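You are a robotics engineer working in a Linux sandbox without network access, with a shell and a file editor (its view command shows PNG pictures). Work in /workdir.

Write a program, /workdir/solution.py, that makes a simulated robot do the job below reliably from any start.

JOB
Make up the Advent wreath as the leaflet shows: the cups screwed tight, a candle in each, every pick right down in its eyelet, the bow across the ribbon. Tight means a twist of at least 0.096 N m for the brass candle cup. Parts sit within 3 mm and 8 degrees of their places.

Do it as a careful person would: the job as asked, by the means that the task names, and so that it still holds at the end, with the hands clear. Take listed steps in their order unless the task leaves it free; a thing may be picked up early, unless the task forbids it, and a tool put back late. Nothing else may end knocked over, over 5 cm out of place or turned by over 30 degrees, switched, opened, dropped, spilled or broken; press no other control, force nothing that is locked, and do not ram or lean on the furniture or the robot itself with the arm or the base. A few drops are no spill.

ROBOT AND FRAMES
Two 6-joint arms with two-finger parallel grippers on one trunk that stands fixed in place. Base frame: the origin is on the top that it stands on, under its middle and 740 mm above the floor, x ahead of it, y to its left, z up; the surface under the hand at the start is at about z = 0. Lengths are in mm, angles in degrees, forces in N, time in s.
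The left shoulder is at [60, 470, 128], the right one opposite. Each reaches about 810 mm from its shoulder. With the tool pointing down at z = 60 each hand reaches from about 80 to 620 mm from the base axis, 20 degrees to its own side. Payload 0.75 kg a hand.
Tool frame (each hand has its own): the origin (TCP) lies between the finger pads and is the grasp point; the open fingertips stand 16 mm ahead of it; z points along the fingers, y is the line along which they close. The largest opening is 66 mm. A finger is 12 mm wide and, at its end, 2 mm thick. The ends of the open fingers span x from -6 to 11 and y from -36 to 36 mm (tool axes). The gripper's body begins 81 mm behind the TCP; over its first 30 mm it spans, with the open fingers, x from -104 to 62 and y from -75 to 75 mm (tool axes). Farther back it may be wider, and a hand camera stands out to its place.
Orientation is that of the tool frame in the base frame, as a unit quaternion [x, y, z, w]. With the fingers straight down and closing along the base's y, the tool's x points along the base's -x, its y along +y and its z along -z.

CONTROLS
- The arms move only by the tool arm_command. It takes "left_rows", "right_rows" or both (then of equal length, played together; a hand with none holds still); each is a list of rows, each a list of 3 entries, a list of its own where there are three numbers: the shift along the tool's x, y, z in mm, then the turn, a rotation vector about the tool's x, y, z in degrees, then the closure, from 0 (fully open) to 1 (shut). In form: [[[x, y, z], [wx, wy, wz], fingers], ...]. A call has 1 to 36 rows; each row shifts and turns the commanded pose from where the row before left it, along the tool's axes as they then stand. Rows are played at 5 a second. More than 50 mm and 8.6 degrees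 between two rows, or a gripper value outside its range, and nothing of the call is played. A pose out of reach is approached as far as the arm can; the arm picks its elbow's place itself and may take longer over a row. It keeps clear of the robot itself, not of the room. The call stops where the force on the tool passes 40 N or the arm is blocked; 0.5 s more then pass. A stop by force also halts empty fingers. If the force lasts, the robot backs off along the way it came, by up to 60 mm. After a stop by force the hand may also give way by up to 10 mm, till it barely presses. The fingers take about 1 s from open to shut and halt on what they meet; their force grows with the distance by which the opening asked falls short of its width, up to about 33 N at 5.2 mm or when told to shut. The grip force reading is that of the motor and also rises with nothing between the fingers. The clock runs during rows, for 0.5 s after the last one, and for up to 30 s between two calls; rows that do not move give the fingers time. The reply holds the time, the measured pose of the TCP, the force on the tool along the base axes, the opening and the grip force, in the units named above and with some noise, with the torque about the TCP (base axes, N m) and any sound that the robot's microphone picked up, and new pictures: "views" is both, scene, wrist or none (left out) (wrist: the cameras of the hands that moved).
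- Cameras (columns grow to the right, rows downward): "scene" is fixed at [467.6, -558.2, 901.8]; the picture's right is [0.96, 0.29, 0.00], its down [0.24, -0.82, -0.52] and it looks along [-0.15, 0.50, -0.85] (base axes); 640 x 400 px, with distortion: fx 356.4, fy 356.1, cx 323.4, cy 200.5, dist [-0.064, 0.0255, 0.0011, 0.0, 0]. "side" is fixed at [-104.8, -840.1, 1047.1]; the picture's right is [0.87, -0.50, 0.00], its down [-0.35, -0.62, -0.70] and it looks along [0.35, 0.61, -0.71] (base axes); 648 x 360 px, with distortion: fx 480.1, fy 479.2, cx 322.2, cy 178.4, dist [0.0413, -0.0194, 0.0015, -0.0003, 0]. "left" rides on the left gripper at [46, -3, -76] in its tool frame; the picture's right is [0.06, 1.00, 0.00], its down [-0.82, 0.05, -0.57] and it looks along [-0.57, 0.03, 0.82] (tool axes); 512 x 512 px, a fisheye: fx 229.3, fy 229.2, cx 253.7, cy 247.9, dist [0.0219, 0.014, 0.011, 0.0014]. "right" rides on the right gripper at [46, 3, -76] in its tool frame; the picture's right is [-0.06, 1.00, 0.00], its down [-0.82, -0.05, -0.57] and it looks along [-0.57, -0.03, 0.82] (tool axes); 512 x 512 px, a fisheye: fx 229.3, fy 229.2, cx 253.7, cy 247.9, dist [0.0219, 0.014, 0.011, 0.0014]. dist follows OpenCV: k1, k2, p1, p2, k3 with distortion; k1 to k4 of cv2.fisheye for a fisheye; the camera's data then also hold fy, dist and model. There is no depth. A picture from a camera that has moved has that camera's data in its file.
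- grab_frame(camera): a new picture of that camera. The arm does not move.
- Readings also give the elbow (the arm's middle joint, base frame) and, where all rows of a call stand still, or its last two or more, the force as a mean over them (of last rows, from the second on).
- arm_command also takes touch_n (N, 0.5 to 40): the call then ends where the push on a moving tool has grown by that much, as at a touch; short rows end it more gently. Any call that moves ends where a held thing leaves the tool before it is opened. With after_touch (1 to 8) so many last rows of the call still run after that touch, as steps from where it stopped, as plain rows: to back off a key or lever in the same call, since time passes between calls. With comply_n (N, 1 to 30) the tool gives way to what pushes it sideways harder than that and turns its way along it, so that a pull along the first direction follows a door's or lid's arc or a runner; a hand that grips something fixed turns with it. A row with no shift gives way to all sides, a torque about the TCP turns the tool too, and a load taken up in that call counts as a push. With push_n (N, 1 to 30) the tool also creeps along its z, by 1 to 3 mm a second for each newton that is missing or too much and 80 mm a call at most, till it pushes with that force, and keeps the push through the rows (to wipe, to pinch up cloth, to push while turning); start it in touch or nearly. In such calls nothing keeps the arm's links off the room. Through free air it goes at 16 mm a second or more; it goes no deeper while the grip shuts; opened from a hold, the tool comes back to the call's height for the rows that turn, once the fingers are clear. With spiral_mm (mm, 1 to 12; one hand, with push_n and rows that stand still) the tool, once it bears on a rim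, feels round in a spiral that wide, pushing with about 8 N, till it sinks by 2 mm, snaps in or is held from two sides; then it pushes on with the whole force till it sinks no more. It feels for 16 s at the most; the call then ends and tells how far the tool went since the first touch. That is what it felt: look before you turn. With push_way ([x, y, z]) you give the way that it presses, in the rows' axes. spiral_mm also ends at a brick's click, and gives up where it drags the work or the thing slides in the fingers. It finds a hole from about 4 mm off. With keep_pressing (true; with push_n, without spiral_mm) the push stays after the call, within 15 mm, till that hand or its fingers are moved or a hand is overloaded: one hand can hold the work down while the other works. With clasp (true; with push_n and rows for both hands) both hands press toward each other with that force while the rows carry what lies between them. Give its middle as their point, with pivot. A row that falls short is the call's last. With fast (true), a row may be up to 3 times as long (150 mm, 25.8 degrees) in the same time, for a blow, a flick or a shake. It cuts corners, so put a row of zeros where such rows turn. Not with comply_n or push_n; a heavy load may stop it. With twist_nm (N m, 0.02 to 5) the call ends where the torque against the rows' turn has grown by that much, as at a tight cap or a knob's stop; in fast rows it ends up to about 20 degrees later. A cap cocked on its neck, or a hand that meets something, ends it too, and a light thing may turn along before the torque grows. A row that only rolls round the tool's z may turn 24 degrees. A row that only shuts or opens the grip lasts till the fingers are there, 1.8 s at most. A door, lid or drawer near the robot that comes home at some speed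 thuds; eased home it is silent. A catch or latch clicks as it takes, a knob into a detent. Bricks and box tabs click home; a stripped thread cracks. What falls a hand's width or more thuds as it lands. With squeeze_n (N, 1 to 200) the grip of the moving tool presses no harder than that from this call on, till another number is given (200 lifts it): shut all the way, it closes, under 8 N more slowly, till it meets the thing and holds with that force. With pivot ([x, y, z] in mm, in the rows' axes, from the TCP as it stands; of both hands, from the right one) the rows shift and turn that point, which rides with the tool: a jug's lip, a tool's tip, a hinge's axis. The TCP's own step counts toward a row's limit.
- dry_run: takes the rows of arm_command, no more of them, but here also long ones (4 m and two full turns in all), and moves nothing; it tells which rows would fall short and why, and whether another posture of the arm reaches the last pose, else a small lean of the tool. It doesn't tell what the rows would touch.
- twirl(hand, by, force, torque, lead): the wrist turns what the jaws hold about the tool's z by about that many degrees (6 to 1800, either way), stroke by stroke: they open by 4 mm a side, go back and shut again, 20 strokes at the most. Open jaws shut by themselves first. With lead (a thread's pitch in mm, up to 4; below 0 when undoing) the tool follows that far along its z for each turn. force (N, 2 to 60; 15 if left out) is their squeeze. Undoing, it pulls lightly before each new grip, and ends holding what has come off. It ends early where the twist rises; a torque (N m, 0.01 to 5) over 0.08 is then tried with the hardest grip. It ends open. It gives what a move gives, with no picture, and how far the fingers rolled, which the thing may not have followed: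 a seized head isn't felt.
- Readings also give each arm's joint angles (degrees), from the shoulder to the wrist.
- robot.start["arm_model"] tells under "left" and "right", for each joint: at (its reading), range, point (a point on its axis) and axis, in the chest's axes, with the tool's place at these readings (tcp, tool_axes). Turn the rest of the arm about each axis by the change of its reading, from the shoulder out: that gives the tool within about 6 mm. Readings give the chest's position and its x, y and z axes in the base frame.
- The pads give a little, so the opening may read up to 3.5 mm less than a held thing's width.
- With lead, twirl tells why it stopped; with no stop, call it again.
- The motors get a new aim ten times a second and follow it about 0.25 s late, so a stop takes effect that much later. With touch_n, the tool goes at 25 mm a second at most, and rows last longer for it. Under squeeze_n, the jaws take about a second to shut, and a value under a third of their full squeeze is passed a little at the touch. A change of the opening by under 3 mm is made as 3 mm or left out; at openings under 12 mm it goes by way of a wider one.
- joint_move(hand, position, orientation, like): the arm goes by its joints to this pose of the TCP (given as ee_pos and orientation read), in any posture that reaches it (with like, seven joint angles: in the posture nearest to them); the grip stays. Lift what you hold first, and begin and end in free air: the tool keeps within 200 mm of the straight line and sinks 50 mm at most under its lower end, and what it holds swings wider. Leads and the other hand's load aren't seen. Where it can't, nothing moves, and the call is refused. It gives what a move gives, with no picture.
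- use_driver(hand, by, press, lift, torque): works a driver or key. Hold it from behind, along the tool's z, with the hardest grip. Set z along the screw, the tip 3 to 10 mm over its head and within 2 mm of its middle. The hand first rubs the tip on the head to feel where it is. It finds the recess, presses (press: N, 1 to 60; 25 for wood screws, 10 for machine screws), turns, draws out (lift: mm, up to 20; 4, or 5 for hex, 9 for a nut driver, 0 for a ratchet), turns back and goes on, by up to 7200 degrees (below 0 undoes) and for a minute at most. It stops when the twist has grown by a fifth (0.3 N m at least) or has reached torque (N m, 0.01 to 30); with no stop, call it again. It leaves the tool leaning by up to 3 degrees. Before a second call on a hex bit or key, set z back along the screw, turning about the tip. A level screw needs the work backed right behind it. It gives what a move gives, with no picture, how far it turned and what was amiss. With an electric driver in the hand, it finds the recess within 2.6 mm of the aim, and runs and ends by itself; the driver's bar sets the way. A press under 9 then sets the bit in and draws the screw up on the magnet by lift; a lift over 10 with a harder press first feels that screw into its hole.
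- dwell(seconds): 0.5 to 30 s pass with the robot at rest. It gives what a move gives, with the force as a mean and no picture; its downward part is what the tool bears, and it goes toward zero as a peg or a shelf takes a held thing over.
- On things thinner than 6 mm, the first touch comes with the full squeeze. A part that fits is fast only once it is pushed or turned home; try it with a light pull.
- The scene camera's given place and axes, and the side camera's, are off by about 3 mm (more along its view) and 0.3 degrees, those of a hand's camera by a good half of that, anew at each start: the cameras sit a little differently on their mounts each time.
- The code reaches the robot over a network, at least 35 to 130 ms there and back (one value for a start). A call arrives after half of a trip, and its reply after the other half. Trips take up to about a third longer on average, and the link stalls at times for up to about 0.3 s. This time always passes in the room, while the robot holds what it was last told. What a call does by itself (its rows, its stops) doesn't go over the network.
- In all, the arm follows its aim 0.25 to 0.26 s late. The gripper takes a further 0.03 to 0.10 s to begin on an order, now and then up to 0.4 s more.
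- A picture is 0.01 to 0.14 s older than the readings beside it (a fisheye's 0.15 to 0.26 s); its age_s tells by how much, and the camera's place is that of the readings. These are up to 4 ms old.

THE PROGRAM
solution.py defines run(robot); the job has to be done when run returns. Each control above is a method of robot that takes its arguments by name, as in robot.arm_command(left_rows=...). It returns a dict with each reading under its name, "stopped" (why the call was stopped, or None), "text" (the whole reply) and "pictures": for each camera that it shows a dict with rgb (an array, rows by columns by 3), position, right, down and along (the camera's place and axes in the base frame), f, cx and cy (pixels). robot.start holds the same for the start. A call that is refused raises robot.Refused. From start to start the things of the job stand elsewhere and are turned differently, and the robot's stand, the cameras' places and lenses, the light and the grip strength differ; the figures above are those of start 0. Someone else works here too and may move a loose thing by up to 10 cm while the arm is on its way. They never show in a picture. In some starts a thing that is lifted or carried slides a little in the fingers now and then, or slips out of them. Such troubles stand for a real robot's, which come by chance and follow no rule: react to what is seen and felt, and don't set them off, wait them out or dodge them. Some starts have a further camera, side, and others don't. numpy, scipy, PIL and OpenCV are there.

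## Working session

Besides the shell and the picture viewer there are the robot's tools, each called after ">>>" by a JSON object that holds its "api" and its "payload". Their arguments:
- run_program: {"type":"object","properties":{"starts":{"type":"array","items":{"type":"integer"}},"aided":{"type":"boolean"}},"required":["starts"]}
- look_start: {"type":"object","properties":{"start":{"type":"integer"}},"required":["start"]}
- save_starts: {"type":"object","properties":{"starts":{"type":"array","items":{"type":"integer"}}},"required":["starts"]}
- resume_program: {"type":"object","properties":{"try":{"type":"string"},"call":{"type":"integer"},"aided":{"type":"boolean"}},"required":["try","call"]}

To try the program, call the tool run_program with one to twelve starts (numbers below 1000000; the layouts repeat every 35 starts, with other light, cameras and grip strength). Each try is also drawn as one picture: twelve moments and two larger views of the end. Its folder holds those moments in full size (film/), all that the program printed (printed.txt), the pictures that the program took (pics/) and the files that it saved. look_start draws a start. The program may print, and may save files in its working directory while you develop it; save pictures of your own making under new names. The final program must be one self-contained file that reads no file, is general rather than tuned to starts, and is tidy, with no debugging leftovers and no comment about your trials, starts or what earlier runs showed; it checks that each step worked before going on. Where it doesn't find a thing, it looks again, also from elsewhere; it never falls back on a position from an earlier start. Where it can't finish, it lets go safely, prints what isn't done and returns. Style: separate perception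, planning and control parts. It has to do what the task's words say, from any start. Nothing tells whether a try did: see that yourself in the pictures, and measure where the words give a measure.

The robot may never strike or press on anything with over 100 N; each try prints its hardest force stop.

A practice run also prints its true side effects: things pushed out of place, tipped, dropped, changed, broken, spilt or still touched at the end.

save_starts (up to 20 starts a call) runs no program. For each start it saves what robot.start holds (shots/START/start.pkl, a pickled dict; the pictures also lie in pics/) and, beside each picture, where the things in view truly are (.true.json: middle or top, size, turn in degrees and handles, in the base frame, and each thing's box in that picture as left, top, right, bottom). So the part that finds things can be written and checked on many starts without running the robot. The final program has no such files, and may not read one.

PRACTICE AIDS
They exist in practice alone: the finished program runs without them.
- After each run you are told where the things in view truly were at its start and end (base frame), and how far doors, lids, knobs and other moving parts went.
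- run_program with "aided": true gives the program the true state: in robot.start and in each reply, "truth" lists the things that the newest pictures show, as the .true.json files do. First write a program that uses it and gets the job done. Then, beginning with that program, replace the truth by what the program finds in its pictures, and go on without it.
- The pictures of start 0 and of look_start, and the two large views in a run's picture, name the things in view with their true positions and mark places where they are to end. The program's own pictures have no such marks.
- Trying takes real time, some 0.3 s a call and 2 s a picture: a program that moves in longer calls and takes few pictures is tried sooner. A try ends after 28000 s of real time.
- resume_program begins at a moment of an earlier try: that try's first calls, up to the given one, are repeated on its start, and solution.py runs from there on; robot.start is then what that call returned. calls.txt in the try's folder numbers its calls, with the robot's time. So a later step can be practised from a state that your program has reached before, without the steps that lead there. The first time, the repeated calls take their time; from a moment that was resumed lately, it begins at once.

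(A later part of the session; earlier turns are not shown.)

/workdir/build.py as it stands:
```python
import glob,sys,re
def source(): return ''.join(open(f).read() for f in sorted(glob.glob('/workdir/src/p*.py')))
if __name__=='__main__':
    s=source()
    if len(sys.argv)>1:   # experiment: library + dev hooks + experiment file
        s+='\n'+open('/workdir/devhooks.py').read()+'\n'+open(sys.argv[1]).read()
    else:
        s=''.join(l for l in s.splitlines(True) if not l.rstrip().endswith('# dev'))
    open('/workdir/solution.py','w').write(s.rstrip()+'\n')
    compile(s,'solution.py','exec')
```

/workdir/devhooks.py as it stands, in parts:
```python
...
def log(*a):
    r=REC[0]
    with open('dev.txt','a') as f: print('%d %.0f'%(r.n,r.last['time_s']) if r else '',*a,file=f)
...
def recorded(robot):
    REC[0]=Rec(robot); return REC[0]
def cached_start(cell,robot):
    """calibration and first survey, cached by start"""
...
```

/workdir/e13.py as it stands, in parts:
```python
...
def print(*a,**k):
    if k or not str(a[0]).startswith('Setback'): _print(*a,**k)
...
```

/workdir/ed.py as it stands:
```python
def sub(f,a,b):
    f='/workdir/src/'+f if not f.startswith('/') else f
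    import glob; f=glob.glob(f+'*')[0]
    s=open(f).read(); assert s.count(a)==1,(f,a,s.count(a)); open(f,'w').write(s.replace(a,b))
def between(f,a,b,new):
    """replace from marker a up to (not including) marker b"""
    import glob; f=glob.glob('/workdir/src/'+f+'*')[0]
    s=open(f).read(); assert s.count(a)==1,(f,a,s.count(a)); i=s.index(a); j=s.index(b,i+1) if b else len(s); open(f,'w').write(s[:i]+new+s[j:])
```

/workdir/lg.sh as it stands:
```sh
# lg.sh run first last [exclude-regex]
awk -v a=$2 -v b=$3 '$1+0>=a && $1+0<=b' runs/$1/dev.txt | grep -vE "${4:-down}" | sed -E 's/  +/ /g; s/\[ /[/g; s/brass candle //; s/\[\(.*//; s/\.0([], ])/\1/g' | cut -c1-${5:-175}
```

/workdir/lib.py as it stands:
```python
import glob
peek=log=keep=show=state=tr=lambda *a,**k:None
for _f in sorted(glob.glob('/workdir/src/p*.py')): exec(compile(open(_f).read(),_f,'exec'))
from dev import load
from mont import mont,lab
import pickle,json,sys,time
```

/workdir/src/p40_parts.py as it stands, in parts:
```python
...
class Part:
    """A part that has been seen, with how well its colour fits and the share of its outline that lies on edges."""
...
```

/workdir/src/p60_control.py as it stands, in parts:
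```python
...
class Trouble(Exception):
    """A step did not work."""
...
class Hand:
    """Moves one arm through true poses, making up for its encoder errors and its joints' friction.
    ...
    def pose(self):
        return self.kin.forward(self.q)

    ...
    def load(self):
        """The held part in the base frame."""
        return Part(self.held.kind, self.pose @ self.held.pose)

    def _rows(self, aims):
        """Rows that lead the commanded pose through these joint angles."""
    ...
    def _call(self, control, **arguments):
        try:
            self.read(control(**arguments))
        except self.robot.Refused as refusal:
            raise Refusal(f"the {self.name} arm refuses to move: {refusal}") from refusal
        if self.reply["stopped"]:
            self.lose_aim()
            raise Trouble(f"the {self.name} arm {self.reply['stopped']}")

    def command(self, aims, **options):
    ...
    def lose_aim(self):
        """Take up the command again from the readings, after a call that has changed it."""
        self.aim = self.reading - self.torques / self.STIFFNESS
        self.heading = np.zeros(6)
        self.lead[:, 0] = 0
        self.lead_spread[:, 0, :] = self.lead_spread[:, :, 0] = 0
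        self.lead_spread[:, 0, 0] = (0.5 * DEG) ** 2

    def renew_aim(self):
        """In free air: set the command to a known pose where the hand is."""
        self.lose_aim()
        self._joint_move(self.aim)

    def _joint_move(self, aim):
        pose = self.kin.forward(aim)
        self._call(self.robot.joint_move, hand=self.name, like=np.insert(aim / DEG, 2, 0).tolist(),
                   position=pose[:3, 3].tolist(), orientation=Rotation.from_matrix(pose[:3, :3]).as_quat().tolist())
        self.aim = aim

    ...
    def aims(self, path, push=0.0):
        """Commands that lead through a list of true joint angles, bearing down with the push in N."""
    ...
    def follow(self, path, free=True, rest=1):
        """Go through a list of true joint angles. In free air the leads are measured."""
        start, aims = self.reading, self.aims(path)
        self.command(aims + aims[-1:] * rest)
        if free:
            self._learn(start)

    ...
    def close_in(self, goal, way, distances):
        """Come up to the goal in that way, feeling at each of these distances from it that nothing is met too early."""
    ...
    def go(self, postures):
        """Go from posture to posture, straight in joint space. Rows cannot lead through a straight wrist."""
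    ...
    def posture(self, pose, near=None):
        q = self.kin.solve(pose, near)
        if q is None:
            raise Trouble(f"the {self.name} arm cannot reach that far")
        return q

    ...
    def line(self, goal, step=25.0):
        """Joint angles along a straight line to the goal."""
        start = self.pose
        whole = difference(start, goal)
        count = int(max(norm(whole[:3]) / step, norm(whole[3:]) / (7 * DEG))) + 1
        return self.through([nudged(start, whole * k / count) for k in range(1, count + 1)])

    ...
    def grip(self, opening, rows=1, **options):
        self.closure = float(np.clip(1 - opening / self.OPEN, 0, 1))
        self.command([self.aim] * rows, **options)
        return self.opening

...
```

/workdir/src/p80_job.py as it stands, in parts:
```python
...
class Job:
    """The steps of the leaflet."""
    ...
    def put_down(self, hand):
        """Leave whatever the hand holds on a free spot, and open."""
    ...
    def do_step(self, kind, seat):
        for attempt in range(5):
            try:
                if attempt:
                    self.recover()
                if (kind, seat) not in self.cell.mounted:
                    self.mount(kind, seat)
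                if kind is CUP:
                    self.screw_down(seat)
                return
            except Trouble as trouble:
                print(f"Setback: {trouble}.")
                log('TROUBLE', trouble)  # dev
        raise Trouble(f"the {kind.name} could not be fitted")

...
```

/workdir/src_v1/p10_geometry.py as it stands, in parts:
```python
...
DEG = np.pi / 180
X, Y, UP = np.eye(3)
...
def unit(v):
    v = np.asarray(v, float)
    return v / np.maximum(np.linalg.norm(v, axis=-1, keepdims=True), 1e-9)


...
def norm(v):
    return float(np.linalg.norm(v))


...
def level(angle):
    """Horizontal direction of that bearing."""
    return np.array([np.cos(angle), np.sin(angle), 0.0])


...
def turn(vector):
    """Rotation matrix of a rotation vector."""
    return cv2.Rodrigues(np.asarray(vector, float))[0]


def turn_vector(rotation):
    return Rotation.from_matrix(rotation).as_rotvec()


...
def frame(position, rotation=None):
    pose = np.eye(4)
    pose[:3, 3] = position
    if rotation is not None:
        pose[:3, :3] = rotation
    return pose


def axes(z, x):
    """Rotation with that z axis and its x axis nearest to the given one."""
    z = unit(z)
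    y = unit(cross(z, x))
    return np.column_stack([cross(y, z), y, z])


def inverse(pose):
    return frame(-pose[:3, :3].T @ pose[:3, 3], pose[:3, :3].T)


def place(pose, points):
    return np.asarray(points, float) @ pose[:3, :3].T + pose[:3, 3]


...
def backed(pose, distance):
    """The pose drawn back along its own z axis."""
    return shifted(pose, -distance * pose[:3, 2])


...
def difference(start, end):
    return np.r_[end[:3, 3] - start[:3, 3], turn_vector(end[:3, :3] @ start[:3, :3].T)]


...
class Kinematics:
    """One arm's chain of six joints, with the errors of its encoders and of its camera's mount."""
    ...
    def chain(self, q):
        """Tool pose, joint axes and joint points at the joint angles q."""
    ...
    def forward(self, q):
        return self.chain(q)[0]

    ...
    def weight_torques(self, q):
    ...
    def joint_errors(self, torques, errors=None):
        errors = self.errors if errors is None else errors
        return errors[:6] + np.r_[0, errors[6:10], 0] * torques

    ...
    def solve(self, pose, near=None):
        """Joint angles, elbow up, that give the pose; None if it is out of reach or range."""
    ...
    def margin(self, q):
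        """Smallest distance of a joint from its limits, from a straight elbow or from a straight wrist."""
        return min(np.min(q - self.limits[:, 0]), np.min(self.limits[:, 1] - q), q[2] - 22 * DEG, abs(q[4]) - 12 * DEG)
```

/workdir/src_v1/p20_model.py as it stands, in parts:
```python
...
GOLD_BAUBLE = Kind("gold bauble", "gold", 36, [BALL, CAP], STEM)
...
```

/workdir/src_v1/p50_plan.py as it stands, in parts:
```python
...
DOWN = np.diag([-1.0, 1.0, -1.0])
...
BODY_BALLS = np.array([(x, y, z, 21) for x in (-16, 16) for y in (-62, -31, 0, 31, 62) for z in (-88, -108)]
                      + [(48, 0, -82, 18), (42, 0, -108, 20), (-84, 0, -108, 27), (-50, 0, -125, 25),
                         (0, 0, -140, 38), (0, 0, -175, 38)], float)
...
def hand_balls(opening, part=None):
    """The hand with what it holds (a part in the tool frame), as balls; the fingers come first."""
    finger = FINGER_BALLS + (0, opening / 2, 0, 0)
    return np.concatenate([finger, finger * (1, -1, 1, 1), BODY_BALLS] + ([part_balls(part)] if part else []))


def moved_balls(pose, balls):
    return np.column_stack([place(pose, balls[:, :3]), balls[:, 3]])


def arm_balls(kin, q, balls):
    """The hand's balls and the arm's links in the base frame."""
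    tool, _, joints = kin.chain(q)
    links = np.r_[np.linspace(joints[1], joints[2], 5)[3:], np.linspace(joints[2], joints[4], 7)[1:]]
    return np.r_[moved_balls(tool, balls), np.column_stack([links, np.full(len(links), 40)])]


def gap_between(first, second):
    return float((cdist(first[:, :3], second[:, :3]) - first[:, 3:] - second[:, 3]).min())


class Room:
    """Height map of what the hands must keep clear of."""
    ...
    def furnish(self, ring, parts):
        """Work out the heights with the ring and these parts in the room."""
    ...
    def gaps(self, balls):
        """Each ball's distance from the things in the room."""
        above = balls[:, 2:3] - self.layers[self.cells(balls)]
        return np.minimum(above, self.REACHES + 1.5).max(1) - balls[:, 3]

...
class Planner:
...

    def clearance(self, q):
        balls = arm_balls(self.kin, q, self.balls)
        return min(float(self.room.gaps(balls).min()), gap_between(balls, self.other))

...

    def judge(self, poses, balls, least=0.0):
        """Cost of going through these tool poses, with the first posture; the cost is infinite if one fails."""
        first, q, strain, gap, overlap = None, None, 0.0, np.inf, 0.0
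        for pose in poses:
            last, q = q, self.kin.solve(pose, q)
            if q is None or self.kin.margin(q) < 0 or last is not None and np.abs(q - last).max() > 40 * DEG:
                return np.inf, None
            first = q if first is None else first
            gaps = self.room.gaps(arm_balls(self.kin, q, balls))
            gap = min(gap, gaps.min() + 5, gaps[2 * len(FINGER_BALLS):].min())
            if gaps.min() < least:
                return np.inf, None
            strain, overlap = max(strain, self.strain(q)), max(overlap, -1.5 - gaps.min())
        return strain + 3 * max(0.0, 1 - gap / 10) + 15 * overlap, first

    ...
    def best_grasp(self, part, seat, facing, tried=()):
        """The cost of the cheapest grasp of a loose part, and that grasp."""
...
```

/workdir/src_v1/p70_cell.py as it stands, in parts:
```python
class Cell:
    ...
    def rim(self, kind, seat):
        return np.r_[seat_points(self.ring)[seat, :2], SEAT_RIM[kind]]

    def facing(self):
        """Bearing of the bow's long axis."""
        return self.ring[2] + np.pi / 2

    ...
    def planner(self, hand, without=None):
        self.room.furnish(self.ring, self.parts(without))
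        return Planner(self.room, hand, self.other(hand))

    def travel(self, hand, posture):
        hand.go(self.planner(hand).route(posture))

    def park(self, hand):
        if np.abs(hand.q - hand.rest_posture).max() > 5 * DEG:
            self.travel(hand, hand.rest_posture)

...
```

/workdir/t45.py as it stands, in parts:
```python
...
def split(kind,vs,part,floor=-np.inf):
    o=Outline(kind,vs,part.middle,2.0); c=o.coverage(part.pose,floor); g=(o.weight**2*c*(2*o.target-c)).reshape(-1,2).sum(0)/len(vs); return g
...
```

>>> {"api": "run_program", "payload": {"starts": [164], "aided": true}}

```text
start 164: the program ran to its end; ended at 49 s after 25 calls; force stops 0; side effects: none; picture: runs/029_start164/film.png
truly, at the start (base frame, mm): fir ring middle [344.0, -10.0, 32.0], turned -91.0 degrees; advent candle middle [430.0, 169.0, 63.0], turned -91.0 degrees; advent candle middle [431.0, 229.0, 63.0], turned -91.0 degrees; advent candle middle [432.0, 289.0, 63.0], turned -91.0 degrees; advent candle middle [433.0, 349.0, 63.0], turned -91.0 degrees; red bauble pick middle [425.0, -208.0, 39.0], turned 32.0 degrees; pine cone pick middle [402.0, -281.0, 45.0], turned -91.0 degrees; gold bauble pick middle [383.0, -381.0, 39.0], turned -144.0 degrees; gold bauble pick middle [314.0, -199.0, 40.0], turned -91.0 degrees; red bauble pick middle [312.0, -279.0, 40.0], turned -91.0 degrees; pine cone pick middle [286.0, -339.0, 43.0], turned 166.0 degrees; stiff bow pick middle [163.0, -239.0, 30.0], turned 142.0 degrees; brass candle cup middle [355.0, 182.0, 28.0], turned 144.0 degrees; brass candle cup middle [335.0, 325.0, 28.0], turned -87.0 degrees; brass candle cup middle [149.0, 212.0, 20.0], turned 63.0 degrees; brass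 candle cup middle [201.0, 305.0, 28.0], turned -102.0 degrees
truly, at the end (base frame, mm): fir ring middle [344.0, -10.0, 32.0], turned -91.0 degrees; advent candle middle [430.0, 169.0, 63.0], turned -91.0 degrees; advent candle middle [431.0, 229.0, 63.0], turned -91.0 degrees; advent candle middle [432.0, 289.0, 63.0], turned -91.0 degrees; advent candle middle [433.0, 349.0, 63.0], turned -91.0 degrees; red bauble pick middle [425.0, -208.0, 39.0], turned 32.0 degrees; pine cone pick middle [402.0, -281.0, 45.0], turned -91.0 degrees; gold bauble pick middle [383.0, -381.0, 39.0], turned -144.0 degrees; gold bauble pick middle [314.0, -199.0, 40.0], turned -91.0 degrees; red bauble pick middle [312.0, -279.0, 40.0], turned -91.0 degrees; pine cone pick middle [286.0, -339.0, 43.0], turned 166.0 degrees; stiff bow pick middle [163.0, -239.0, 30.0], turned 142.0 degrees; brass candle cup middle [355.0, 182.0, 28.0], turned 144.0 degrees; brass candle cup middle [335.0, 325.0, 28.0], turned -87.0 degrees; brass candle cup middle [149.0, 212.0, 20.0], turned 63.0 degrees; brass candle cup middle [201.0, 305.0, 28.0], turned -102.0 degrees
```

```bash
cd /workdir && cp solution_v1.py solution.py; sh lg.sh $(ls runs | tail -1) 0 999 xxx 260
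```

```text
4 11 hover [23.4 -22.8 152.1 -40.9 48. -102.4] [277.9 -476.2 61.8]
5 12 down in 27 [-10. 11.3 22. ] q [20.8 -18.5 153.1 -43.9 42.6 -100.3] lead [-1.3 -0.2 -0. -0.2 -0.5 -0.7] [-0.9 -0.2 -0.1 0.2 -0.5 -0.8] F [0.7 1.5 1.7]
6 13 down in 16 [-6.9 6.9 17.4] q [19.2 -17.1 153.3 -45.4 40.7 -99.7] lead [-1.9 0.6 0.2 -1.3 -1.9 0.1] [-1.5 0.5 0.1 -0.8 -1.7 -0.2] F [-0.2 0.8 1.5]
7 14 down in 10 [-6.8 7.1 17.4] q [19.1 -17.2 153.3 -45.4 40.6 -99.7] lead [-3.3 2.9 0.7 -3.9 -4.6 2. ] [-2.7 2.5 0.5 -3.2 -4.2 1.6] F [-1.3 0.3 1.7]
8 15 down in 5 [-6.8 7.1 17.4] q [19.1 -17.2 153.3 -45.4 40.6 -99.7] lead [-5.2 6.1 1.3 -7.7 -8.5 4.9] [-4.6 5.6 1.1 -6.8 -7.9 4.3] F [0.5 1.7 1.6]
9 16 down in 0 [-6.8 7.1 17.4] q [19.1 -17.2 153.3 -45.4 40.6 -99.7] lead [-7.8 10.5 2. -12.8 -13.4 9. ] [-7.1 9.8 1.8 -11.7 -12.7 8.2] F [0.7 0.1 0.7]
10 17 down in 0 [-6.7 7.5 15.9] q [19.2 -16.9 153.4 -45.6 40.2 -99.3] lead [-10.3 14.4 2.6 -17.6 -17.8 12.4] [-9.6 13.8 2.4 -16.5 -17.1 11.7] F [0.9 1.3 0.4]
11 18 down in 0 [-6.7 7.5 15.9] q [19.2 -16.9 153.4 -45.6 40.2 -99.3] lead [-12.8 18.4 3.2 -22.4 -22.3 15.9] [-12. 17.7 3. -21.3 -21.5 15.2] F [0.9 2. 0.4]
12 19 down in 0 [-6.7 7.5 15.9] q [19.2 -16.9 153.4 -45.6 40.2 -99.3] lead [-15.2 22.3 3.8 -27.2 -26.7 19.4] [-14.5 21.7 3.6 -26.1 -26. 18.7] F [0.9 0.9 1.8]
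13 20 down in 0 [-6.3 7.3 16. ] q [19.1 -16.9 153.4 -45.7 40.1 -99.3] lead [-17.6 26.2 4.4 -31.9 -31. 23. ] [-16.9 25.6 4.2 -30.8 -30.3 22.2] F [1. -0.3 0.3]
15 36 hover [40.1 -26.8 155.4 -43.9 60.7 -81.8] [242.7 -465.3 69.6]
16 37 down in 27 [-54.9 24.7 31.4] q [32.6 -26.9 157.7 -42.1 51.5 -87. ] lead [-26.8 27.1 7.4 -23.8 -42.1 9.4] [-25.6 24.6 8.5 -21.2 -41.1 6.6] F [-0.3 1. 0.2]
17 38 down in 16 [-54.7 26.2 28.7] q [31.6 -26.9 158. -41.3 49.9 -89.1] lead [-32.1 38.8 5.9 -43.8 -49.6 23.9] [-30.6 36.4 7.1 -40.5 -48.4 20.9] F [0.9 1.9 -0.2]
18 39 down in 10 [-57.9 27.1 27.6] q [31.9 -27.4 158.4 -40.5 50. -89.9] lead [-38.5 52.6 4.3 -66. -58.3 40.7] [-37. 50.1 5.6 -62.3 -56.9 37.6] F [1.8 1.1 -0.2]
19 41 down in 5 [-56.7 29.3 24.8] q [30.6 -27.2 158.4 -39.3 48.2 -91.6] lead [-44.5 67.3 2.9 -91. -66.1 60.6] [-43. 64.7 4.1 -87. -64.8 57.2] F [-0.2 0.7 0.7]
20 43 down in 0 [-74.9 34.3 7.5] q [25. -26.4 159.4 -28.1 45. -102.2] lead [-45.9 82.4 0.4 -128.9 -71.9 92.4] [-45. 80.2 1.7 -124.3 -71. 88.3] F [0.7 0.6 1.7]
21 44 down in 0 [-76.1 36.5 6.5] q [25.2 -26.2 159.4 -27.4 44.8 -103. ] lead [-48.2 97.8 -2. -167. -77.9 124.3] [-47.2 95.1 -0.6 -161.1 -76.8 119.1] F [3. 0.3 0.9]
22 46 down in 0 [-76.7 39.7 6.5] q [25.7 -26.4 159.4 -26.6 44.7 -103.3] lead [-50.8 112.9 -4.4 -204.6 -83.6 155.4] [-49.8 110.2 -3. -198.6 -82.5 150.2] F [2.2 1. 0.7]
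23 47 down in 0 [-76.6 39.7 6.6] q [25.7 -26.4 159.4 -26.6 44.7 -103.4] lead [-53.4 128. -6.7 -242.1 -89.4 186.6] [-52.4 125.2 -5.3 -236. -88.3 181.3] F [3. -1.1 0.3]
24 48 down in 0 [-76.6 39.7 6.6] q [25.7 -26.4 159.4 -26.6 44.7 -103.4] lead [-56. 143. -9.1 -279.5 -95.1 217.7] [-55. 140.3 -7.6 -273.4 -94. 212.4] F [2.7 0.2 1.4]
```

```bash
cd /workdir && cat > e15.py <<'EOF'
def run(robot):
    R=robot; robot=recorded(robot); h=Hand(robot,'right'); h.kin.errors=pickle.load(open('/workdir/cache/e164.pkl','rb'))
    h.renew_aim(); h.go([h.rest_posture]); h.grip(48)
    r=np.array([22.7,-22.7,151.9,-40.7,47.5,-103])*DEG; q=r+h.kin.joint_errors(h.kin.weight_torques(r))
    h.go([q]); k0=set(h.reply); 
    tool=backed(h.kin.forward(q),-45)
    rows=[row for _,row in h._rows(h.aims(h.line(tool,6)))]
    d=R.dry_run(right_rows=rows); log('DRY',list(d),d['text'][:600])
    h.follow(h.line(tool,6)); log('KEYS',set(h.reply)-k0,h.reply['stopped'],[l for l in h.reply['text'].split('\n') if l.split(':')[0] not in k0], [ (k,h.reply[k]) for k in set(h.reply)-k0])
    log(sorted(k0))
EOF
python build.py e15.py; sed -n 118,216p src/p10_geometry.py
```

```text
    def rays(self, pixels):
        flat = (np.asarray(pixels, float) - self.centre) / self.focal
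        radius = np.linalg.norm(flat, axis=-1) + 1e-9
        angle = radius
        for _ in range(10):
            angle = radius / self._stretch(angle)
        return np.concatenate([flat * (np.sin(angle) / radius)[..., None], np.cos(angle)[..., None]], -1)


class Kinematics:
    """One arm's chain of six joints, with the errors of its encoders and of its camera's mount."""

    JOINTS = [0, 1, 3, 4, 5, 6]
    # Joint offsets, sag of four joints for each N m of weight, camera shift, camera turn.
    ERROR_SPREAD = np.r_[np.array([1.5, 1.5, 1.5, 3, 3, 3, 0.06, 0.15, 0.5, 0.5]) * DEG, [2.0] * 3, [0.2 * DEG] * 3]

    def __init__(self, start, name):
        model = start["arm_model"][name]
        chest = frame(start["chest position"])
        self.home = np.radians(model["at"])[self.JOINTS]
        self.limits = np.radians(model["range"])[self.JOINTS]
        self.points = place(chest, model["point"])[self.JOINTS]
        self.axes = unit(model["axis"])[self.JOINTS]
        self.tool = chest @ frame(model["tcp"], Rotation.from_matrix(np.transpose(model["tool_axes"])).as_matrix())
        self.shoulder = self.points[1]
        picture = start["pictures"][name]
        view = np.column_stack([picture["right"], picture["down"], picture["along"]])
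        self.nominal_mount = inverse(self.tool) @ frame(picture["position"], Rotation.from_matrix(view).as_matrix())
        self.lens = Lens(picture)
        self.errors = np.zeros(len(self.ERROR_SPREAD))

    def chain(self, q):
        """Tool pose, joint axes and joint points at the joint angles q."""
        rotation, shift = np.eye(3), np.zeros(3)
        joint_axes, joint_points = np.empty((6, 3)), np.empty((6, 3))
        for j, angle in enumerate(q - self.home):
            joint_axes[j], joint_points[j] = rotation @ self.axes[j], rotation @ self.points[j] + shift
            rotation = rotation @ turn(self.axes[j] * angle)
            shift = joint_points[j] - rotation @ self.points[j]
        return frame(shift, rotation) @ self.tool, joint_axes, joint_points

    def forward(self, q):
        return self.chain(q)[0]

    def jacobian(self, q):
        tool, joint_axes, joint_points = self.chain(q)
        return np.vstack([np.cross(joint_axes, tool[:3, 3] - joint_points).T, joint_axes.T])

    def weight_torques(self, q):
        tool, joint_axes, points = self.chain(q)
        hand = 0.55 * points[4] + 0.45 * tool[:3, 3] - 15 * tool[:3, 0]
        links = ((1, 0.8, (points[1] + points[2]) / 2), (3, 0.7, (points[2] + points[4]) / 2), (5, 0.75, hand))
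        torques = np.zeros(6)
        for last, mass, centre in links:
            lever = centre - points[:last + 1]
            axis = joint_axes[:last + 1]
            torques[:last + 1] -= 9.81e-3 * mass * (axis[:, 0] * lever[:, 1] - axis[:, 1] * lever[:, 0])
        return torques

    def joint_errors(self, torques, errors=None):
        errors = self.errors if errors is None else errors
        return errors[:6] + np.r_[0, errors[6:10], 0] * torques

    def mount(self, errors=None):
        errors = self.errors if errors is None else errors
        return nudged(self.nominal_mount, errors[10:16])

    def solve(self, pose, near=None):
        """Joint angles, elbow up, that give the pose; None if it is out of reach or range."""
        upper, fore = self.points[2] - self.shoulder, self.points[4] - self.points[2]
        reach = place(pose @ inverse(self.tool), self.points[4]) - self.shoulder
        a, b, d = norm(upper), norm(fore), norm(reach)
        if not abs(a - b) + 1 < d < a + b - 1:
            return None
        outward = level(bearing(upper + fore))
        rise = np.arctan2(reach[2], np.hypot(*reach[:2]))
        lift = [rise + np.arccos((a * a + d * d - b * b) / (2 * a * d)) - np.arctan2(upper[2], upper @ outward),
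                rise - np.arccos((b * b + d * d - a * a) / (2 * b * d)) - np.arctan2(fore[2], fore @ outward)]
        raising = np.sign(self.axes[1:3] @ cross(outward, UP))
        arm = np.array([wrap(bearing(reach) - bearing(outward)) * np.sign(self.axes[0, 2]),
                        lift[0] * raising[0], (lift[1] - lift[0]) * raising[1]])
        carried = turn(self.axes[0] * arm[0]) @ turn(self.axes[1] * arm[1]) @ turn(self.axes[2] * arm[2])
        roll, pitch, spin = self.axes[3:]
        bend = np.arctan2(cross(roll, spin) @ pitch, roll @ spin)
        basis = np.column_stack([roll, pitch, cross(roll, pitch)])
        m = basis.T @ carried.T @ pose[:3, :3] @ self.tool[:3, :3].T @ turn(pitch * bend) @ basis
        side = 1 if m[2, 0] < 0 else -1  # of the wrist's two postures, the one with less roll in the forearm
        if near is not None and abs(near[4]) > 15 * DEG and abs(m[1, 0]) > 0.25:
            side = np.sign(bend * near[4])
        wrist = np.array([np.arctan2(side * m[1, 0], -side * m[2, 0]), side * np.arccos(np.clip(m[0, 0], -1, 1)) - bend,
                          np.arctan2(side * m[0, 1], side * m[0, 2])])
        q = wrap(self.home + np.r_[arm, wrist])
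        if near is not None:
            q = near + wrap(q - near)
        return q if np.all((q > self.limits[:, 0]) & (q < self.limits[:, 1])) else None

    def margin(self, q):
        """Smallest distance of a joint from its limits, from a straight elbow or from a straight wrist."""
        return min(np.min(q - self.limits[:, 0]), np.min(self.limits[:, 1] - q), q[2] - 22 * DEG, abs(q[4]) - 12 * DEG)
```

>>> {"api": "run_program", "payload": {"starts": [164], "aided": true}}

```text
start 164: the program ran to its end; ended at 12 s after 6 calls; force stops 0; side effects: none; picture: runs/030_start164/film.png
truly, at the start (base frame, mm): fir ring middle [344.0, -10.0, 32.0], turned -91.0 degrees; advent candle middle [430.0, 169.0, 63.0], turned -91.0 degrees; advent candle middle [431.0, 229.0, 63.0], turned -91.0 degrees; advent candle middle [432.0, 289.0, 63.0], turned -91.0 degrees; advent candle middle [433.0, 349.0, 63.0], turned -91.0 degrees; red bauble pick middle [425.0, -208.0, 39.0], turned 32.0 degrees; pine cone pick middle [402.0, -281.0, 45.0], turned -91.0 degrees; gold bauble pick middle [383.0, -381.0, 39.0], turned -144.0 degrees; gold bauble pick middle [314.0, -199.0, 40.0], turned -91.0 degrees; red bauble pick middle [312.0, -279.0, 40.0], turned -91.0 degrees; pine cone pick middle [286.0, -339.0, 43.0], turned 166.0 degrees; stiff bow pick middle [163.0, -239.0, 30.0], turned 142.0 degrees; brass candle cup middle [355.0, 182.0, 28.0], turned 144.0 degrees; brass candle cup middle [335.0, 325.0, 28.0], turned -87.0 degrees; brass candle cup middle [149.0, 212.0, 20.0], turned 63.0 degrees; brass candle cup middle [201.0, 305.0, 28.0], turned -102.0 degrees
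truly, at the end (base frame, mm): fir ring middle [344.0, -10.0, 32.0], turned -91.0 degrees; advent candle middle [430.0, 169.0, 63.0], turned -91.0 degrees; advent candle middle [431.0, 229.0, 63.0], turned -91.0 degrees; advent candle middle [432.0, 289.0, 63.0], turned -91.0 degrees; advent candle middle [433.0, 349.0, 63.0], turned -91.0 degrees; red bauble pick middle [425.0, -208.0, 39.0], turned 32.0 degrees; pine cone pick middle [402.0, -281.0, 45.0], turned -91.0 degrees; gold bauble pick middle [383.0, -381.0, 39.0], turned -144.0 degrees; gold bauble pick middle [314.0, -199.0, 40.0], turned -91.0 degrees; red bauble pick middle [312.0, -279.0, 40.0], turned -91.0 degrees; pine cone pick middle [286.0, -339.0, 43.0], turned 166.0 degrees; stiff bow pick middle [163.0, -239.0, 30.0], turned 142.0 degrees; brass candle cup middle [355.0, 182.0, 28.0], turned 144.0 degrees; brass candle cup middle [335.0, 325.0, 28.0], turned -87.0 degrees; brass candle cup middle [149.0, 212.0, 20.0], turned 63.0 degrees; brass candle cup middle [201.0, 305.0, 28.0], turned -102.0 degrees
```

```bash
cd /workdir && cp solution_v1.py solution.py; cut -c1-900 runs/$(ls runs | tail -1)/dev.txt
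```

```text
4 11 DRY ['stopped', 'text', 'right hand would fall short', 'truth', 'pictures'] right hand would fall short: row 5, 6, 7, 8 (row 5: the arm would meet the robot's body; short by 5.0 mm and 0.0 degrees; no clear posture reaches the last pose from here; it does with the tool turned by [-12.0, 5.0, -7.0] degrees about the base axes)
5 12 KEYS {'right hand out of reach, approached as far as the arm can'} None ["right hand out of reach, approached as far as the arm can: row 5 (row 5: the arm would meet the robot's body; short by 5.0 mm and 0.0 degrees)"] [('right hand out of reach, approached as far as the arm can', "row 5 (row 5: the arm would meet the robot's body; short by 5.0 mm and 0.0 degrees)")]
5 12 ['chest axes', 'chest position', 'left_ee_pos', 'left_elbow', 'left_force', 'left_ft_torque', 'left_grasp_force', 'left_joint angles', 'left_mean force', 'left_opening', 'left_orientation', 'pictures', "right joints allow a turn about the tool's z of", 'right_ee_pos', 'right_elbow', 'right_force', 'right_ft_torque', 'right_grasp_force', 'right_joint angles', 'right_mean force', 'right_opening', 'right_orientation', 'stopped', 'text', 'time_s', 'truth']
```

```bash
cd /workdir && cat > t63.py <<'EOF'
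from rv import *
import collections
K=collections.Counter()
for d in sorted(glob.glob('runs/02[2-8]*/log.pkl')):
    run=d.split('/')[1]
    for n,name,kw,e in load(run):
        for k in e:
            K[k.replace('right','H').replace('left','H')]+=1
            if 'out of reach' in k: h=k.split()[0]; print(run,n,h,len(kw.get(h+'_rows',[])),e[k][:150],np.delete(e[h+'_joint angles'],2))
print(K)
EOF
timeout 570 python t63.py > /tmp/o.txt; wc -l /tmp/o.txt; head -30 /tmp/o.txt | cut -c1-230; tail -1 /tmp/o.txt
```

```text
2 /tmp/o.txt
022_start0 1889 right 2 row 1 (row 1: the arm can't take that pose from this posture; short by 0.0 mm and 5.0 degrees) [ 32.1   8.8 107.3   3.4  43.8  -1.2]
Counter({'H_ee_pos': 107672, 'H_orientation': 107672, 'H_force': 107672, 'H_ft_torque': 107672, 'H_opening': 107672, 'H_grasp_force': 107672, 'H_joint angles': 107672, 'H_elbow': 107672, 'stopped': 54545, 'text': 54545, 'truth': 5
Counter({'H_ee_pos': 107672, 'H_orientation': 107672, 'H_force': 107672, 'H_ft_torque': 107672, 'H_opening': 107672, 'H_grasp_force': 107672, 'H_joint angles': 107672, 'H_elbow': 107672, 'stopped': 54545, 'text': 54545, 'truth': 54545, 'pictures': 54545, 'time_s': 53836, 'chest position': 53836, 'chest axes': 53836, "H joints allow a turn about the tool's z of": 53446, 'H_mean force': 42472, 'taken': 709, 'stops so far': 474, 'arm_model': 45, 'stopped in row 4 (H hand)': 10, 'stopped in row 1 (H hand)': 5, 'stopped in row 3 (H hand)': 3, 'H hand out of reach, approached as far as the arm can': 1, 'stopped in row 5 (H hand)': 1, 'stopped in row 7 (H hand)': 1, 'heard': 1})
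```

```bash
cd /workdir && cat > e15.py <<'EOF'
def run(robot):
    R=robot; robot=recorded(robot); H=[Hand(robot,n) for n in ('left','right')]
    for h in H: h.renew_aim(); h.go([h.rest_posture]); h.grip(48)
    rng=np.random.default_rng(1); out=[]
    while len(out)<1400:
        h=H[len(out)%2]; side=np.sign(h.kin.shoulder[1])
        p=h.kin.shoulder+level(side*rng.uniform(-100,40)*DEG)*rng.uniform(110,330 if len(out)<1100 else 520); p[2]=rng.choice([rng.uniform(15,70),rng.uniform(15,260)])
        rot=turn(level(rng.uniform(0,6.3))*rng.uniform(0,70)*DEG)@turn(UP*rng.uniform(0,6.3))@DOWN
        q=h.kin.solve(frame(p,rot))
        if q is None or h.kin.margin(q)<0: continue
        step=inverse(h.kin.forward(h.aim))@frame(p,rot)
        try: t=R.dry_run(**{h.name+'_rows':[[step[:3,3].tolist(),(turn_vector(step[:3,:3])/DEG).tolist(),h.closure]]})['text']
        except R.Refused as e: t='REFUSED '+str(e)
        out.append((h.name,q,t))
    pickle.dump(out,open('dry.pkl','wb'))
EOF
python build.py e15.py
```

```text
(no output)
```

>>> {"api": "run_program", "payload": {"starts": [164], "aided": true}}

```text
start 164: the program ran to its end; ended at 142 s after 1406 calls; force stops 0; side effects: none; picture: runs/031_start164/film.png
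truly, at the start (base frame, mm): fir ring middle [344.0, -10.0, 32.0], turned -91.0 degrees; advent candle middle [430.0, 169.0, 63.0], turned -91.0 degrees; advent candle middle [431.0, 229.0, 63.0], turned -91.0 degrees; advent candle middle [432.0, 289.0, 63.0], turned -91.0 degrees; advent candle middle [433.0, 349.0, 63.0], turned -91.0 degrees; red bauble pick middle [425.0, -208.0, 39.0], turned 32.0 degrees; pine cone pick middle [402.0, -281.0, 45.0], turned -91.0 degrees; gold bauble pick middle [383.0, -381.0, 39.0], turned -144.0 degrees; gold bauble pick middle [314.0, -199.0, 40.0], turned -91.0 degrees; red bauble pick middle [312.0, -279.0, 40.0], turned -91.0 degrees; pine cone pick middle [286.0, -339.0, 43.0], turned 166.0 degrees; stiff bow pick middle [163.0, -239.0, 30.0], turned 142.0 degrees; brass candle cup middle [355.0, 182.0, 28.0], turned 144.0 degrees; brass candle cup middle [335.0, 325.0, 28.0], turned -87.0 degrees; brass candle cup middle [149.0, 212.0, 20.0], turned 63.0 degrees; brass candle cup middle [201.0, 305.0, 28.0], turned -102.0 degrees
truly, at the end (base frame, mm): fir ring middle [344.0, -10.0, 32.0], turned -91.0 degrees; advent candle middle [430.0, 169.0, 63.0], turned -91.0 degrees; advent candle middle [431.0, 229.0, 63.0], turned -91.0 degrees; advent candle middle [432.0, 289.0, 63.0], turned -91.0 degrees; advent candle middle [433.0, 349.0, 63.0], turned -91.0 degrees; red bauble pick middle [425.0, -208.0, 39.0], turned 32.0 degrees; pine cone pick middle [402.0, -281.0, 45.0], turned -91.0 degrees; gold bauble pick middle [383.0, -381.0, 39.0], turned -144.0 degrees; gold bauble pick middle [314.0, -199.0, 40.0], turned -91.0 degrees; red bauble pick middle [312.0, -279.0, 40.0], turned -91.0 degrees;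 pine cone pick middle [286.0, -339.0, 43.0], turned 166.0 degrees; stiff bow pick middle [163.0, -239.0, 30.0], turned 142.0 degrees; brass candle cup middle [355.0, 182.0, 28.0], turned 144.0 degrees; brass candle cup middle [335.0, 325.0, 28.0], turned -87.0 degrees; brass candle cup middle [149.0, 212.0, 20.0], turned 63.0 degrees; brass candle cup middle [201.0, 305.0, 28.0], turned -102.0 degrees
```

```bash
cd /workdir && cp solution_v1.py solution.py; python - <<'EOF'
import pickle,glob,re,collections
D=pickle.load(open(sorted(glob.glob('runs/*/dry.pkl'))[-1],'rb'))
for k,n in collections.Counter(re.sub(r'-?\d+\.?\d*','#',t).replace('left','H').replace('right','H')[:230] for _,q,t in D).most_common(14): print(n,k)
EOF
```

```text
1020 every row is in reach
132 H hand would fall short: row # (row #: joint # at its end (# is at the shoulder); short by # mm and # degrees; another posture of the arm reaches the last pose)
114 H hand would fall short: row # (row #: the arm would meet the robot's body; short by # mm and # degrees; no clear posture reaches the last pose from here)
102 H hand would fall short: row # (row #: the arm would meet the robot's body; short by # mm and # degrees; no clear posture reaches the last pose from here; it does with the tool turned by [#, #, #] degrees about the base axes)
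14 H hand would fall short: row # (row #: joint # at its end (# is at the shoulder); short by # mm and # degrees; no clear posture reaches the last pose from here; it does with the tool turned by [#, #, #] degrees about the base axes
9 H hand would fall short: row # (row #: the arm can't take that pose from this posture; short by # mm and # degrees; another posture of the arm reaches the last pose)
5 H hand would fall short: row # (row #: joint # at its end (# is at the shoulder); short by # mm and # degrees; no clear posture reaches the last pose from here)
4 H hand would fall short: row # (row #: the arm would meet the robot's body; short by # mm and # degrees; another posture of the arm reaches the last pose)
```

```bash
cd /workdir && cat > t64.py <<'EOF'
from rv import *
D=pickle.load(open(sorted(glob.glob('runs/*/dry.pkl'))[-1],'rb')); st=pickle.load(open('shots/164/start.pkl','rb')); K={n:Kinematics(st,n) for n in ('left','right')}
S=[(K[n],q,"robot's body" in t and 'no clear' in t) for n,q,t in D if 'every row' in t or ("robot's body" in t and 'no clear' in t)]
bad=np.array([b for *_,b in S]); print(len(S),bad.sum(),K['left'].points)
B=np.array([np.column_stack([place(k.forward(q),BODY_BALLS[:,:3])-k.shoulder,BODY_BALLS[:,3]]) for k,q,_ in S])
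def rep(name,g):
    o=np.sort(g[bad])[::-1]; print(name,'worst bad',o[:6].round(),'good lost at each',[(g[~bad]<t).sum() for t in o[:6]])
rep('elbow',-np.array([q[2] for _,q,_ in S])/DEG)
for top in (0,40,80,150):
    rep(f'col{top}',(np.hypot(np.hypot(B[...,0],B[...,1]),np.maximum(B[...,2]-top,0))-B[...,3]).min(1))
def upper(k,q,b):
    j=k.chain(q)[2]; L=np.linspace(j[1],j[2],12)-k.shoulder; return (cdist(b[:,:3],L).min(1)-b[:,3]).min()
U=np.array([upper(k,q,b) for (k,q,_),b in zip(S,B)]); rep('upper',U)
G=(np.hypot(np.hypot(B[...,0],B[...,1]),np.maximum(B[...,2]-40,0))-B[...,3]).min(1)
room=Room(np.array([344,-10,np.pi]),[k.shoulder for k in K.values()]); room.furnish(np.array([344,-10,np.pi]),[])
C=np.array([room.gaps(arm_balls(k,q,hand_balls(48))).min() for k,q,_ in S]); print('bad passing the room model',(C[bad]>0).sum())
for i in [i for i in np.argsort(-G) if bad[i]][:14]: k,q,_=S[i]; T=k.forward(q); print(G[i].round(),U[i].round(),C[i].round(),(q/DEG).round(),(T[:3,3]).round(),T[:3,2])
EOF
python t64.py
```

```text
1236 216 [[ 60.1 470.   79.9]
 [ 60.1 470.  127.9]
 [135.2 377.4 409.6]
 [261.  222.4 422.6]
 [323.8 144.9 429.2]
 [322.1 146.5 324.4]]
elbow worst bad [ -57.  -65.  -68.  -92. -124. -131.] good lost at each [np.int64(1014), np.int64(1009), np.int64(1004), np.int64(946), np.int64(612), np.int64(456)]
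col0 worst bad [429. 424. 408. 321. 305. 168.] good lost at each [np.int64(1010), np.int64(1009), np.int64(999), np.int64(929), np.int64(909), np.int64(358)]
col40 worst bad [428. 424. 408. 321. 305. 162.] good lost at each [np.int64(1012), np.int64(1010), np.int64(1000), np.int64(938), np.int64(915), np.int64(384)]
col80 worst bad [428. 424. 408. 321. 305. 162.] good lost at each [np.int64(1013), np.int64(1011), np.int64(1000), np.int64(944), np.int64(920), np.int64(422)]
col150 worst bad [428. 424. 408. 321. 305. 162.] good lost at each [np.int64(1014), np.int64(1011), np.int64(1001), np.int64(944), np.int64(922), np.int64(452)]
upper worst bad [259. 231. 210. 194. 192. 131.] good lost at each [np.int64(983), np.int64(931), np.int64(818), np.int64(685), np.int64(670), np.int64(233)]
bad passing the room model 7
428.0 231.0 -799.0 [119.  42.  68. -57.  92.  92.] [-27.  37. 106.] [ 0.8  0.2 -0.5]
424.0 192.0 -871.0 [106.  48.  57. -16. 110. 144.] [ -9. -36.  49.] [ 0.4 -0.5 -0.8]
408.0 194.0 -909.0 [ 83.  53.  65.  31. 113. -61.] [ 13. -63.  17.] [-0.6 -0.7 -0.5]
321.0 210.0 -872.0 [101.  35.  92. -16. 102.  61.] [  55. -154.   33.] [ 0.4 -0.7 -0.6]
305.0 259.0 -885.0 [ 82.  14. 124.  84.  26. 140.] [ 33. -19.  45.] [-0.4  0.6 -0.7]
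162.0 116.0 -51.0 [ 85.  18. 131.  -2.  97. 165.] [  78. -350.   57.] [-0.1 -0.9 -0.4]
145.0 119.0 -47.0 [ 60.  18. 133.  -6.  94.  97.] [136. 384.  48.] [-0.4  0.8 -0.4]
134.0 108.0 -38.0 [ 65.  14. 136. -10.  95. -69.] [137. 391.  61.] [-0.2  0.9 -0.4]
134.0 123.0 -23.0 [ 11.   5. 136. -21.  99.  -7.] [183. 519.  98.] [-0.7  0.5 -0.5]
132.0 121.0 -88.0 [ 65.  20. 136. -11.  85. -42.] [ 140. -388.   20.] [-0.2 -0.9 -0.5]
131.0 111.0 -43.0 [ 27.   9. 136.  -2.  91. -82.] [ 167. -425.   56.] [-0.7 -0.4 -0.6]
128.0 120.0 -19.0 [ 46.  11. 139. -13.  76.  74.] [183. 407.  15.] [-0.3  0.6 -0.7]
125.0 103.0 8.0 [-10.  13. 138.  22.  93. 135.] [ 178. -414.   62.] [-0.8  0.5 -0.4]
123.0 110.0 -44.0 [ 49.   7. 138. -21.  98.  40.] [ 179. -443.   89.] [-0.3 -0.9 -0.4]
```

```bash
cd /workdir && cat >> t64.py <<'EOF'
print('----')
extra=[(K['right'],np.array(q)*DEG,True) for q in ([19.1,-17.2,153.3,-45.4,40.6,-99.7],[31.6,-26.9,158,-41.3,49.9,-89.1],[25.7,-26.4,159.4,-26.6,44.7,-103.4])]
S2=[s for s,c in zip(S,C) if c>-25]+extra; bad=np.array([b for *_,b in S2]); hb=hand_balls(48)
B=np.array([moved_balls(k.forward(q),hb)-np.r_[k.shoulder,0] for k,q,_ in S2])
for top in (-60,-30,0,40,80): rep(f'all{top}',(np.hypot(np.hypot(B[...,0],B[...,1]),np.maximum(B[...,2]-top,0))-B[...,3]).min(1))
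g=np.hypot(np.hypot(B[...,0],B[...,1]),np.maximum(B[...,2],0))-B[...,3]
for i in np.flatnonzero(bad):
    k,q,_=S2[i]; c=room.gaps(arm_balls(k,q,hb)).min()
    if c>-8: print(g[i].min().round(),hb[g[i].argmin()],B[i,g[i].argmin(),:3].round(),upper(k,q,B[i]).round(),c.round(),(q/DEG).round())
EOF
python t64.py | sed -n '/----/,$p' | sed 's/np.int64//g'
```

```text
----
all-60 worst bad [116. 113. 112. 112. 111. 109.] good lost at each [(60), (51), (46), (45), (45), (42)]
all-30 worst bad [113. 113. 112. 111. 109. 103.] good lost at each [(91), (89), (86), (82), (65), (54)]
all0 worst bad [113. 112. 111. 109. 108. 103.] good lost at each [(122), (120), (115), (105), (102), (79)]
all40 worst bad [113. 112. 111. 109. 103. 102.] good lost at each [(156), (152), (149), (141), (107), (106)]
all80 worst bad [113. 112. 111. 109. 103. 102.] good lost at each [(181), (177), (174), (163), (134), (133)]
109.0 [ -84.    0. -108.   27.] [  85. -106.  -81.] 131.0 1.0 [ 71.   9. 152. -70.  71. -71.]
85.0 [ 48.   0. -82.  18.] [-39. -81.  51.] 84.0 4.0 [121. -31. 148. -15.  81.  32.]
82.0 [ -84.    0. -108.   27.] [-76.  75.  20.] 67.0 -3.0 [ 142.    9.  147.  -30.   81. -148.]
98.0 [ 16.  62. -88.  21.] [100.  63. -83.] 109.0 -8.0 [ 44.   5. 153. -45.  67.  32.]
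64.0 [ 48.   0. -82.  18.] [17. 79.  9.] 64.0 -4.0 [ 81. -36. 156.   0.  61.  -7.]
103.0 [ 48.   0. -82.  18.] [116. -33. -57.] 101.0 -8.0 [ 25.   7. 148. -31.  73.  78.]
95.0 [ -84.    0. -108.   27.] [-86. -85.  12.] 78.0 -0.0 [ 141.   14.  144.  -28.   81. -150.]
17.0 [ 48.   0. -82.  18.] [ 20. -22.  19.] -4.0 13.0 [123. -40. 164. -33. 117. 118.]
41.0 [ -84.    0. -108.   27.] [ 27. -43.  45.] 38.0 -4.0 [-37. -37. 155.  11.  67. 151.]
108.0 [ -84.    0. -108.   27.] [99. 77. 51.] 89.0 8.0 [-31.  -2. 141.   6.  79. 162.]
111.0 [-3.5 25.5 14.   2. ] [104.  45. -89.] 103.0 8.0 [-10.  13. 138.  22.  93. 135.]
54.0 [ -84.    0. -108.   27.] [65. 39. 29.] 52.0 -8.0 [  1. -20. 155.  22.  61. 174.]
102.0 [ -84.    0. -108.   27.] [111.  66. -19.] 99.0 -8.0 [  19.   13.  143.  -26.   86. -114.]
-17.0 [ -84.    0. -108.   27.] [5. 8. 4.] -17.0 -5.0 [  71.  -77.  167.  -36.   71. -123.]
96.0 [ 16.  62. -88.  21.] [ 84.  81. -67.] 112.0 -8.0 [-70.   8. 153.  55.  77. -26.]
93.0 [  16.   62. -108.   21.] [ 80.  81. -24.] 96.0 -8.0 [ 51. -31. 163.   0.  17. -85.]
45.0 [ -84.    0. -108.   27.] [ 8. 62. 36.] 43.0 -1.0 [ 89. -26. 154.   3.  62. 171.]
56.0 [ 16. -62. -88.  21.] [ 20. -51.  54.] 47.0 16.0 [   3.  -41.  158.   45.   89. -116.]
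94.0 [ 16. -62. -88.  21.] [108.  39.   7.] 93.0 -4.0 [-51.  -3. 151.  30.  70. -78.]
30.0 [-16. -62. -88.  21.] [  2. -36.  36.] 30.0 10.0 [137. -75. 160. -40.  86. -35.]
84.0 [-16. -62. -88.  21.] [103.  23.  -1.] 84.0 -4.0 [ -8. -20. 153.  16.  54. 106.]
95.0 [   0.    0. -175.   38.] [115.  44.  52.] 95.0 -6.0 [ 19. -30. 166.  28.  19. -55.]
73.0 [-16.  62. -88.  21.] [65. 68.  1.] 73.0 -2.0 [ 58. -27. 154. -13.  53. -95.]
113.0 [ -84.    0. -108.   27.] [130.  53. -31.] 117.0 2.0 [  19.  -17.  153.  -45.   41. -100.]
89.0 [ -16.   62. -108.   21.] [109.  -3.  19.] 89.0 -8.0 [ 32. -27. 158. -41.  50. -89.]
```

```bash
cd /workdir && cat > /tmp/e.py <<'EOF'
from ed import *
between('p50','    def clearance(self, q):','    def judge(','''    def foot_gap(self, q):
        """About how much nearer the robot, going by its encoders, lets the hand come to the arm's own foot."""
        away = place(self.kin.forward(q - self.kin.errors[:6]), self.balls[:, :3]) - self.kin.shoulder
        away[:, 2] = np.maximum(away[:, 2] - 40, 0)
        return float((np.linalg.norm(away, axis=1) - self.balls[:, 3]).min()) - 103

    def clearance(self, q):
        balls = arm_balls(self.kin, q, self.balls)
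        return min(float(self.room.gaps(balls).min()), gap_between(balls, self.other), self.foot_gap(q))

    def strain(self, q):
        """How awkward a posture is."""
        bent = (q[3] / (55 * DEG)) ** 2 + (q[5] / (110 * DEG)) ** 2
        cramped = np.interp(self.foot_gap(q), (-45, 9, 19), (30, 6, 0))
        return bent + cramped + 2 * max(0.0, 1 - self.kin.margin(q) / (15 * DEG)) + 1.5 * (q[4] < 0)

''')
sub('p60','''        if self.reply["stopped"]:
            self.lose_aim()
            raise Trouble(f"the {self.name} arm {self.reply['stopped']}")
''','''        if self.reply["stopped"] or "out of reach" in self.reply["text"]:
            self.lose_aim()
            raise Trouble(f"the {self.name} arm {self.reply['stopped'] or 'falls short of its aim'}")
''')
sub('p60','''        """In free air: set the command to a known pose where the hand is."""
        self.lose_aim()
        self._joint_move(self.aim)
''','''        """In free air: set the command to a known pose where the hand is, or else a little nearer to its rest."""
        self.lose_aim()
        try:
            self._joint_move(self.aim)
        except Refusal:
            self._joint_move(0.96 * self.aim + 0.04 * self.rest_posture)
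''')
sub('p80','for attempt in range(5):','for attempt in range(7):')
EOF
PYTHONPATH=. python /tmp/e.py
cat > e15.py <<'EOF'
def run(robot):
    robot=recorded(robot); job=Job(robot); cell=job.cell; cached_start(cell,robot); h=cell.hands[1]
    jm=h._joint_move
    def j2(a):
        try: jm(a)
        except Refusal as e: log('REFUSED',str(e)[:150]); raise
    h._joint_move=j2
    for r in ([22.7,-22.7,151.9,-40.7,47.5,-103],[31.6,-19.8,155.2,-54.7,49.1,-78.4],[1,-20,155,22,61,174],[-8,-20,153,16,54,106],[3,-41,158,45,89,-116]):
        r=np.array(r)*DEG; q=r+h.kin.joint_errors(h.kin.weight_torques(r))
        try:
            h.grip(48); h.go([q]); tool=backed(h.kin.forward(q),-45); h.close_in(tool,tool[:3,2],(27,16,10,5))
        except Trouble as t: log(t,h.reading/DEG,h.pose[:3,3],cell.planner(h).foot_gap(h.q))
        for k in range(3):
            try: job.put_down(h); cell.park(h); log('parked',h.pose[:3,3]); break
            except Trouble as t: log('  again',t,h.reading/DEG)
    V=cell.loose; cell.loose=[]
    p=Part(GOLD_BAUBLE,frame((296,-496,15),axes(unit(np.array([-.8,.5,.36])),UP))); cell.loose=V+[p]
    pl=cell.planner(h,p); c,g=pl.best_grasp(p,cell.rim(p.kind,8),cell.facing()); q=h.posture(p.pose@g.tool); log(c,q/DEG,pl.foot_gap(q))
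    h.grip(g.opening); cell.travel(h,h.posture(backed(p.pose@g.tool,45))); h.close_in(p.pose@g.tool,(p.pose@g.tool)[:3,2],(27,16,10,5)); log('at',difference(p.pose@g.tool,h.pose)[:3]); cell.park(h)
EOF
python build.py e15.py
```

```text
(no output)
```

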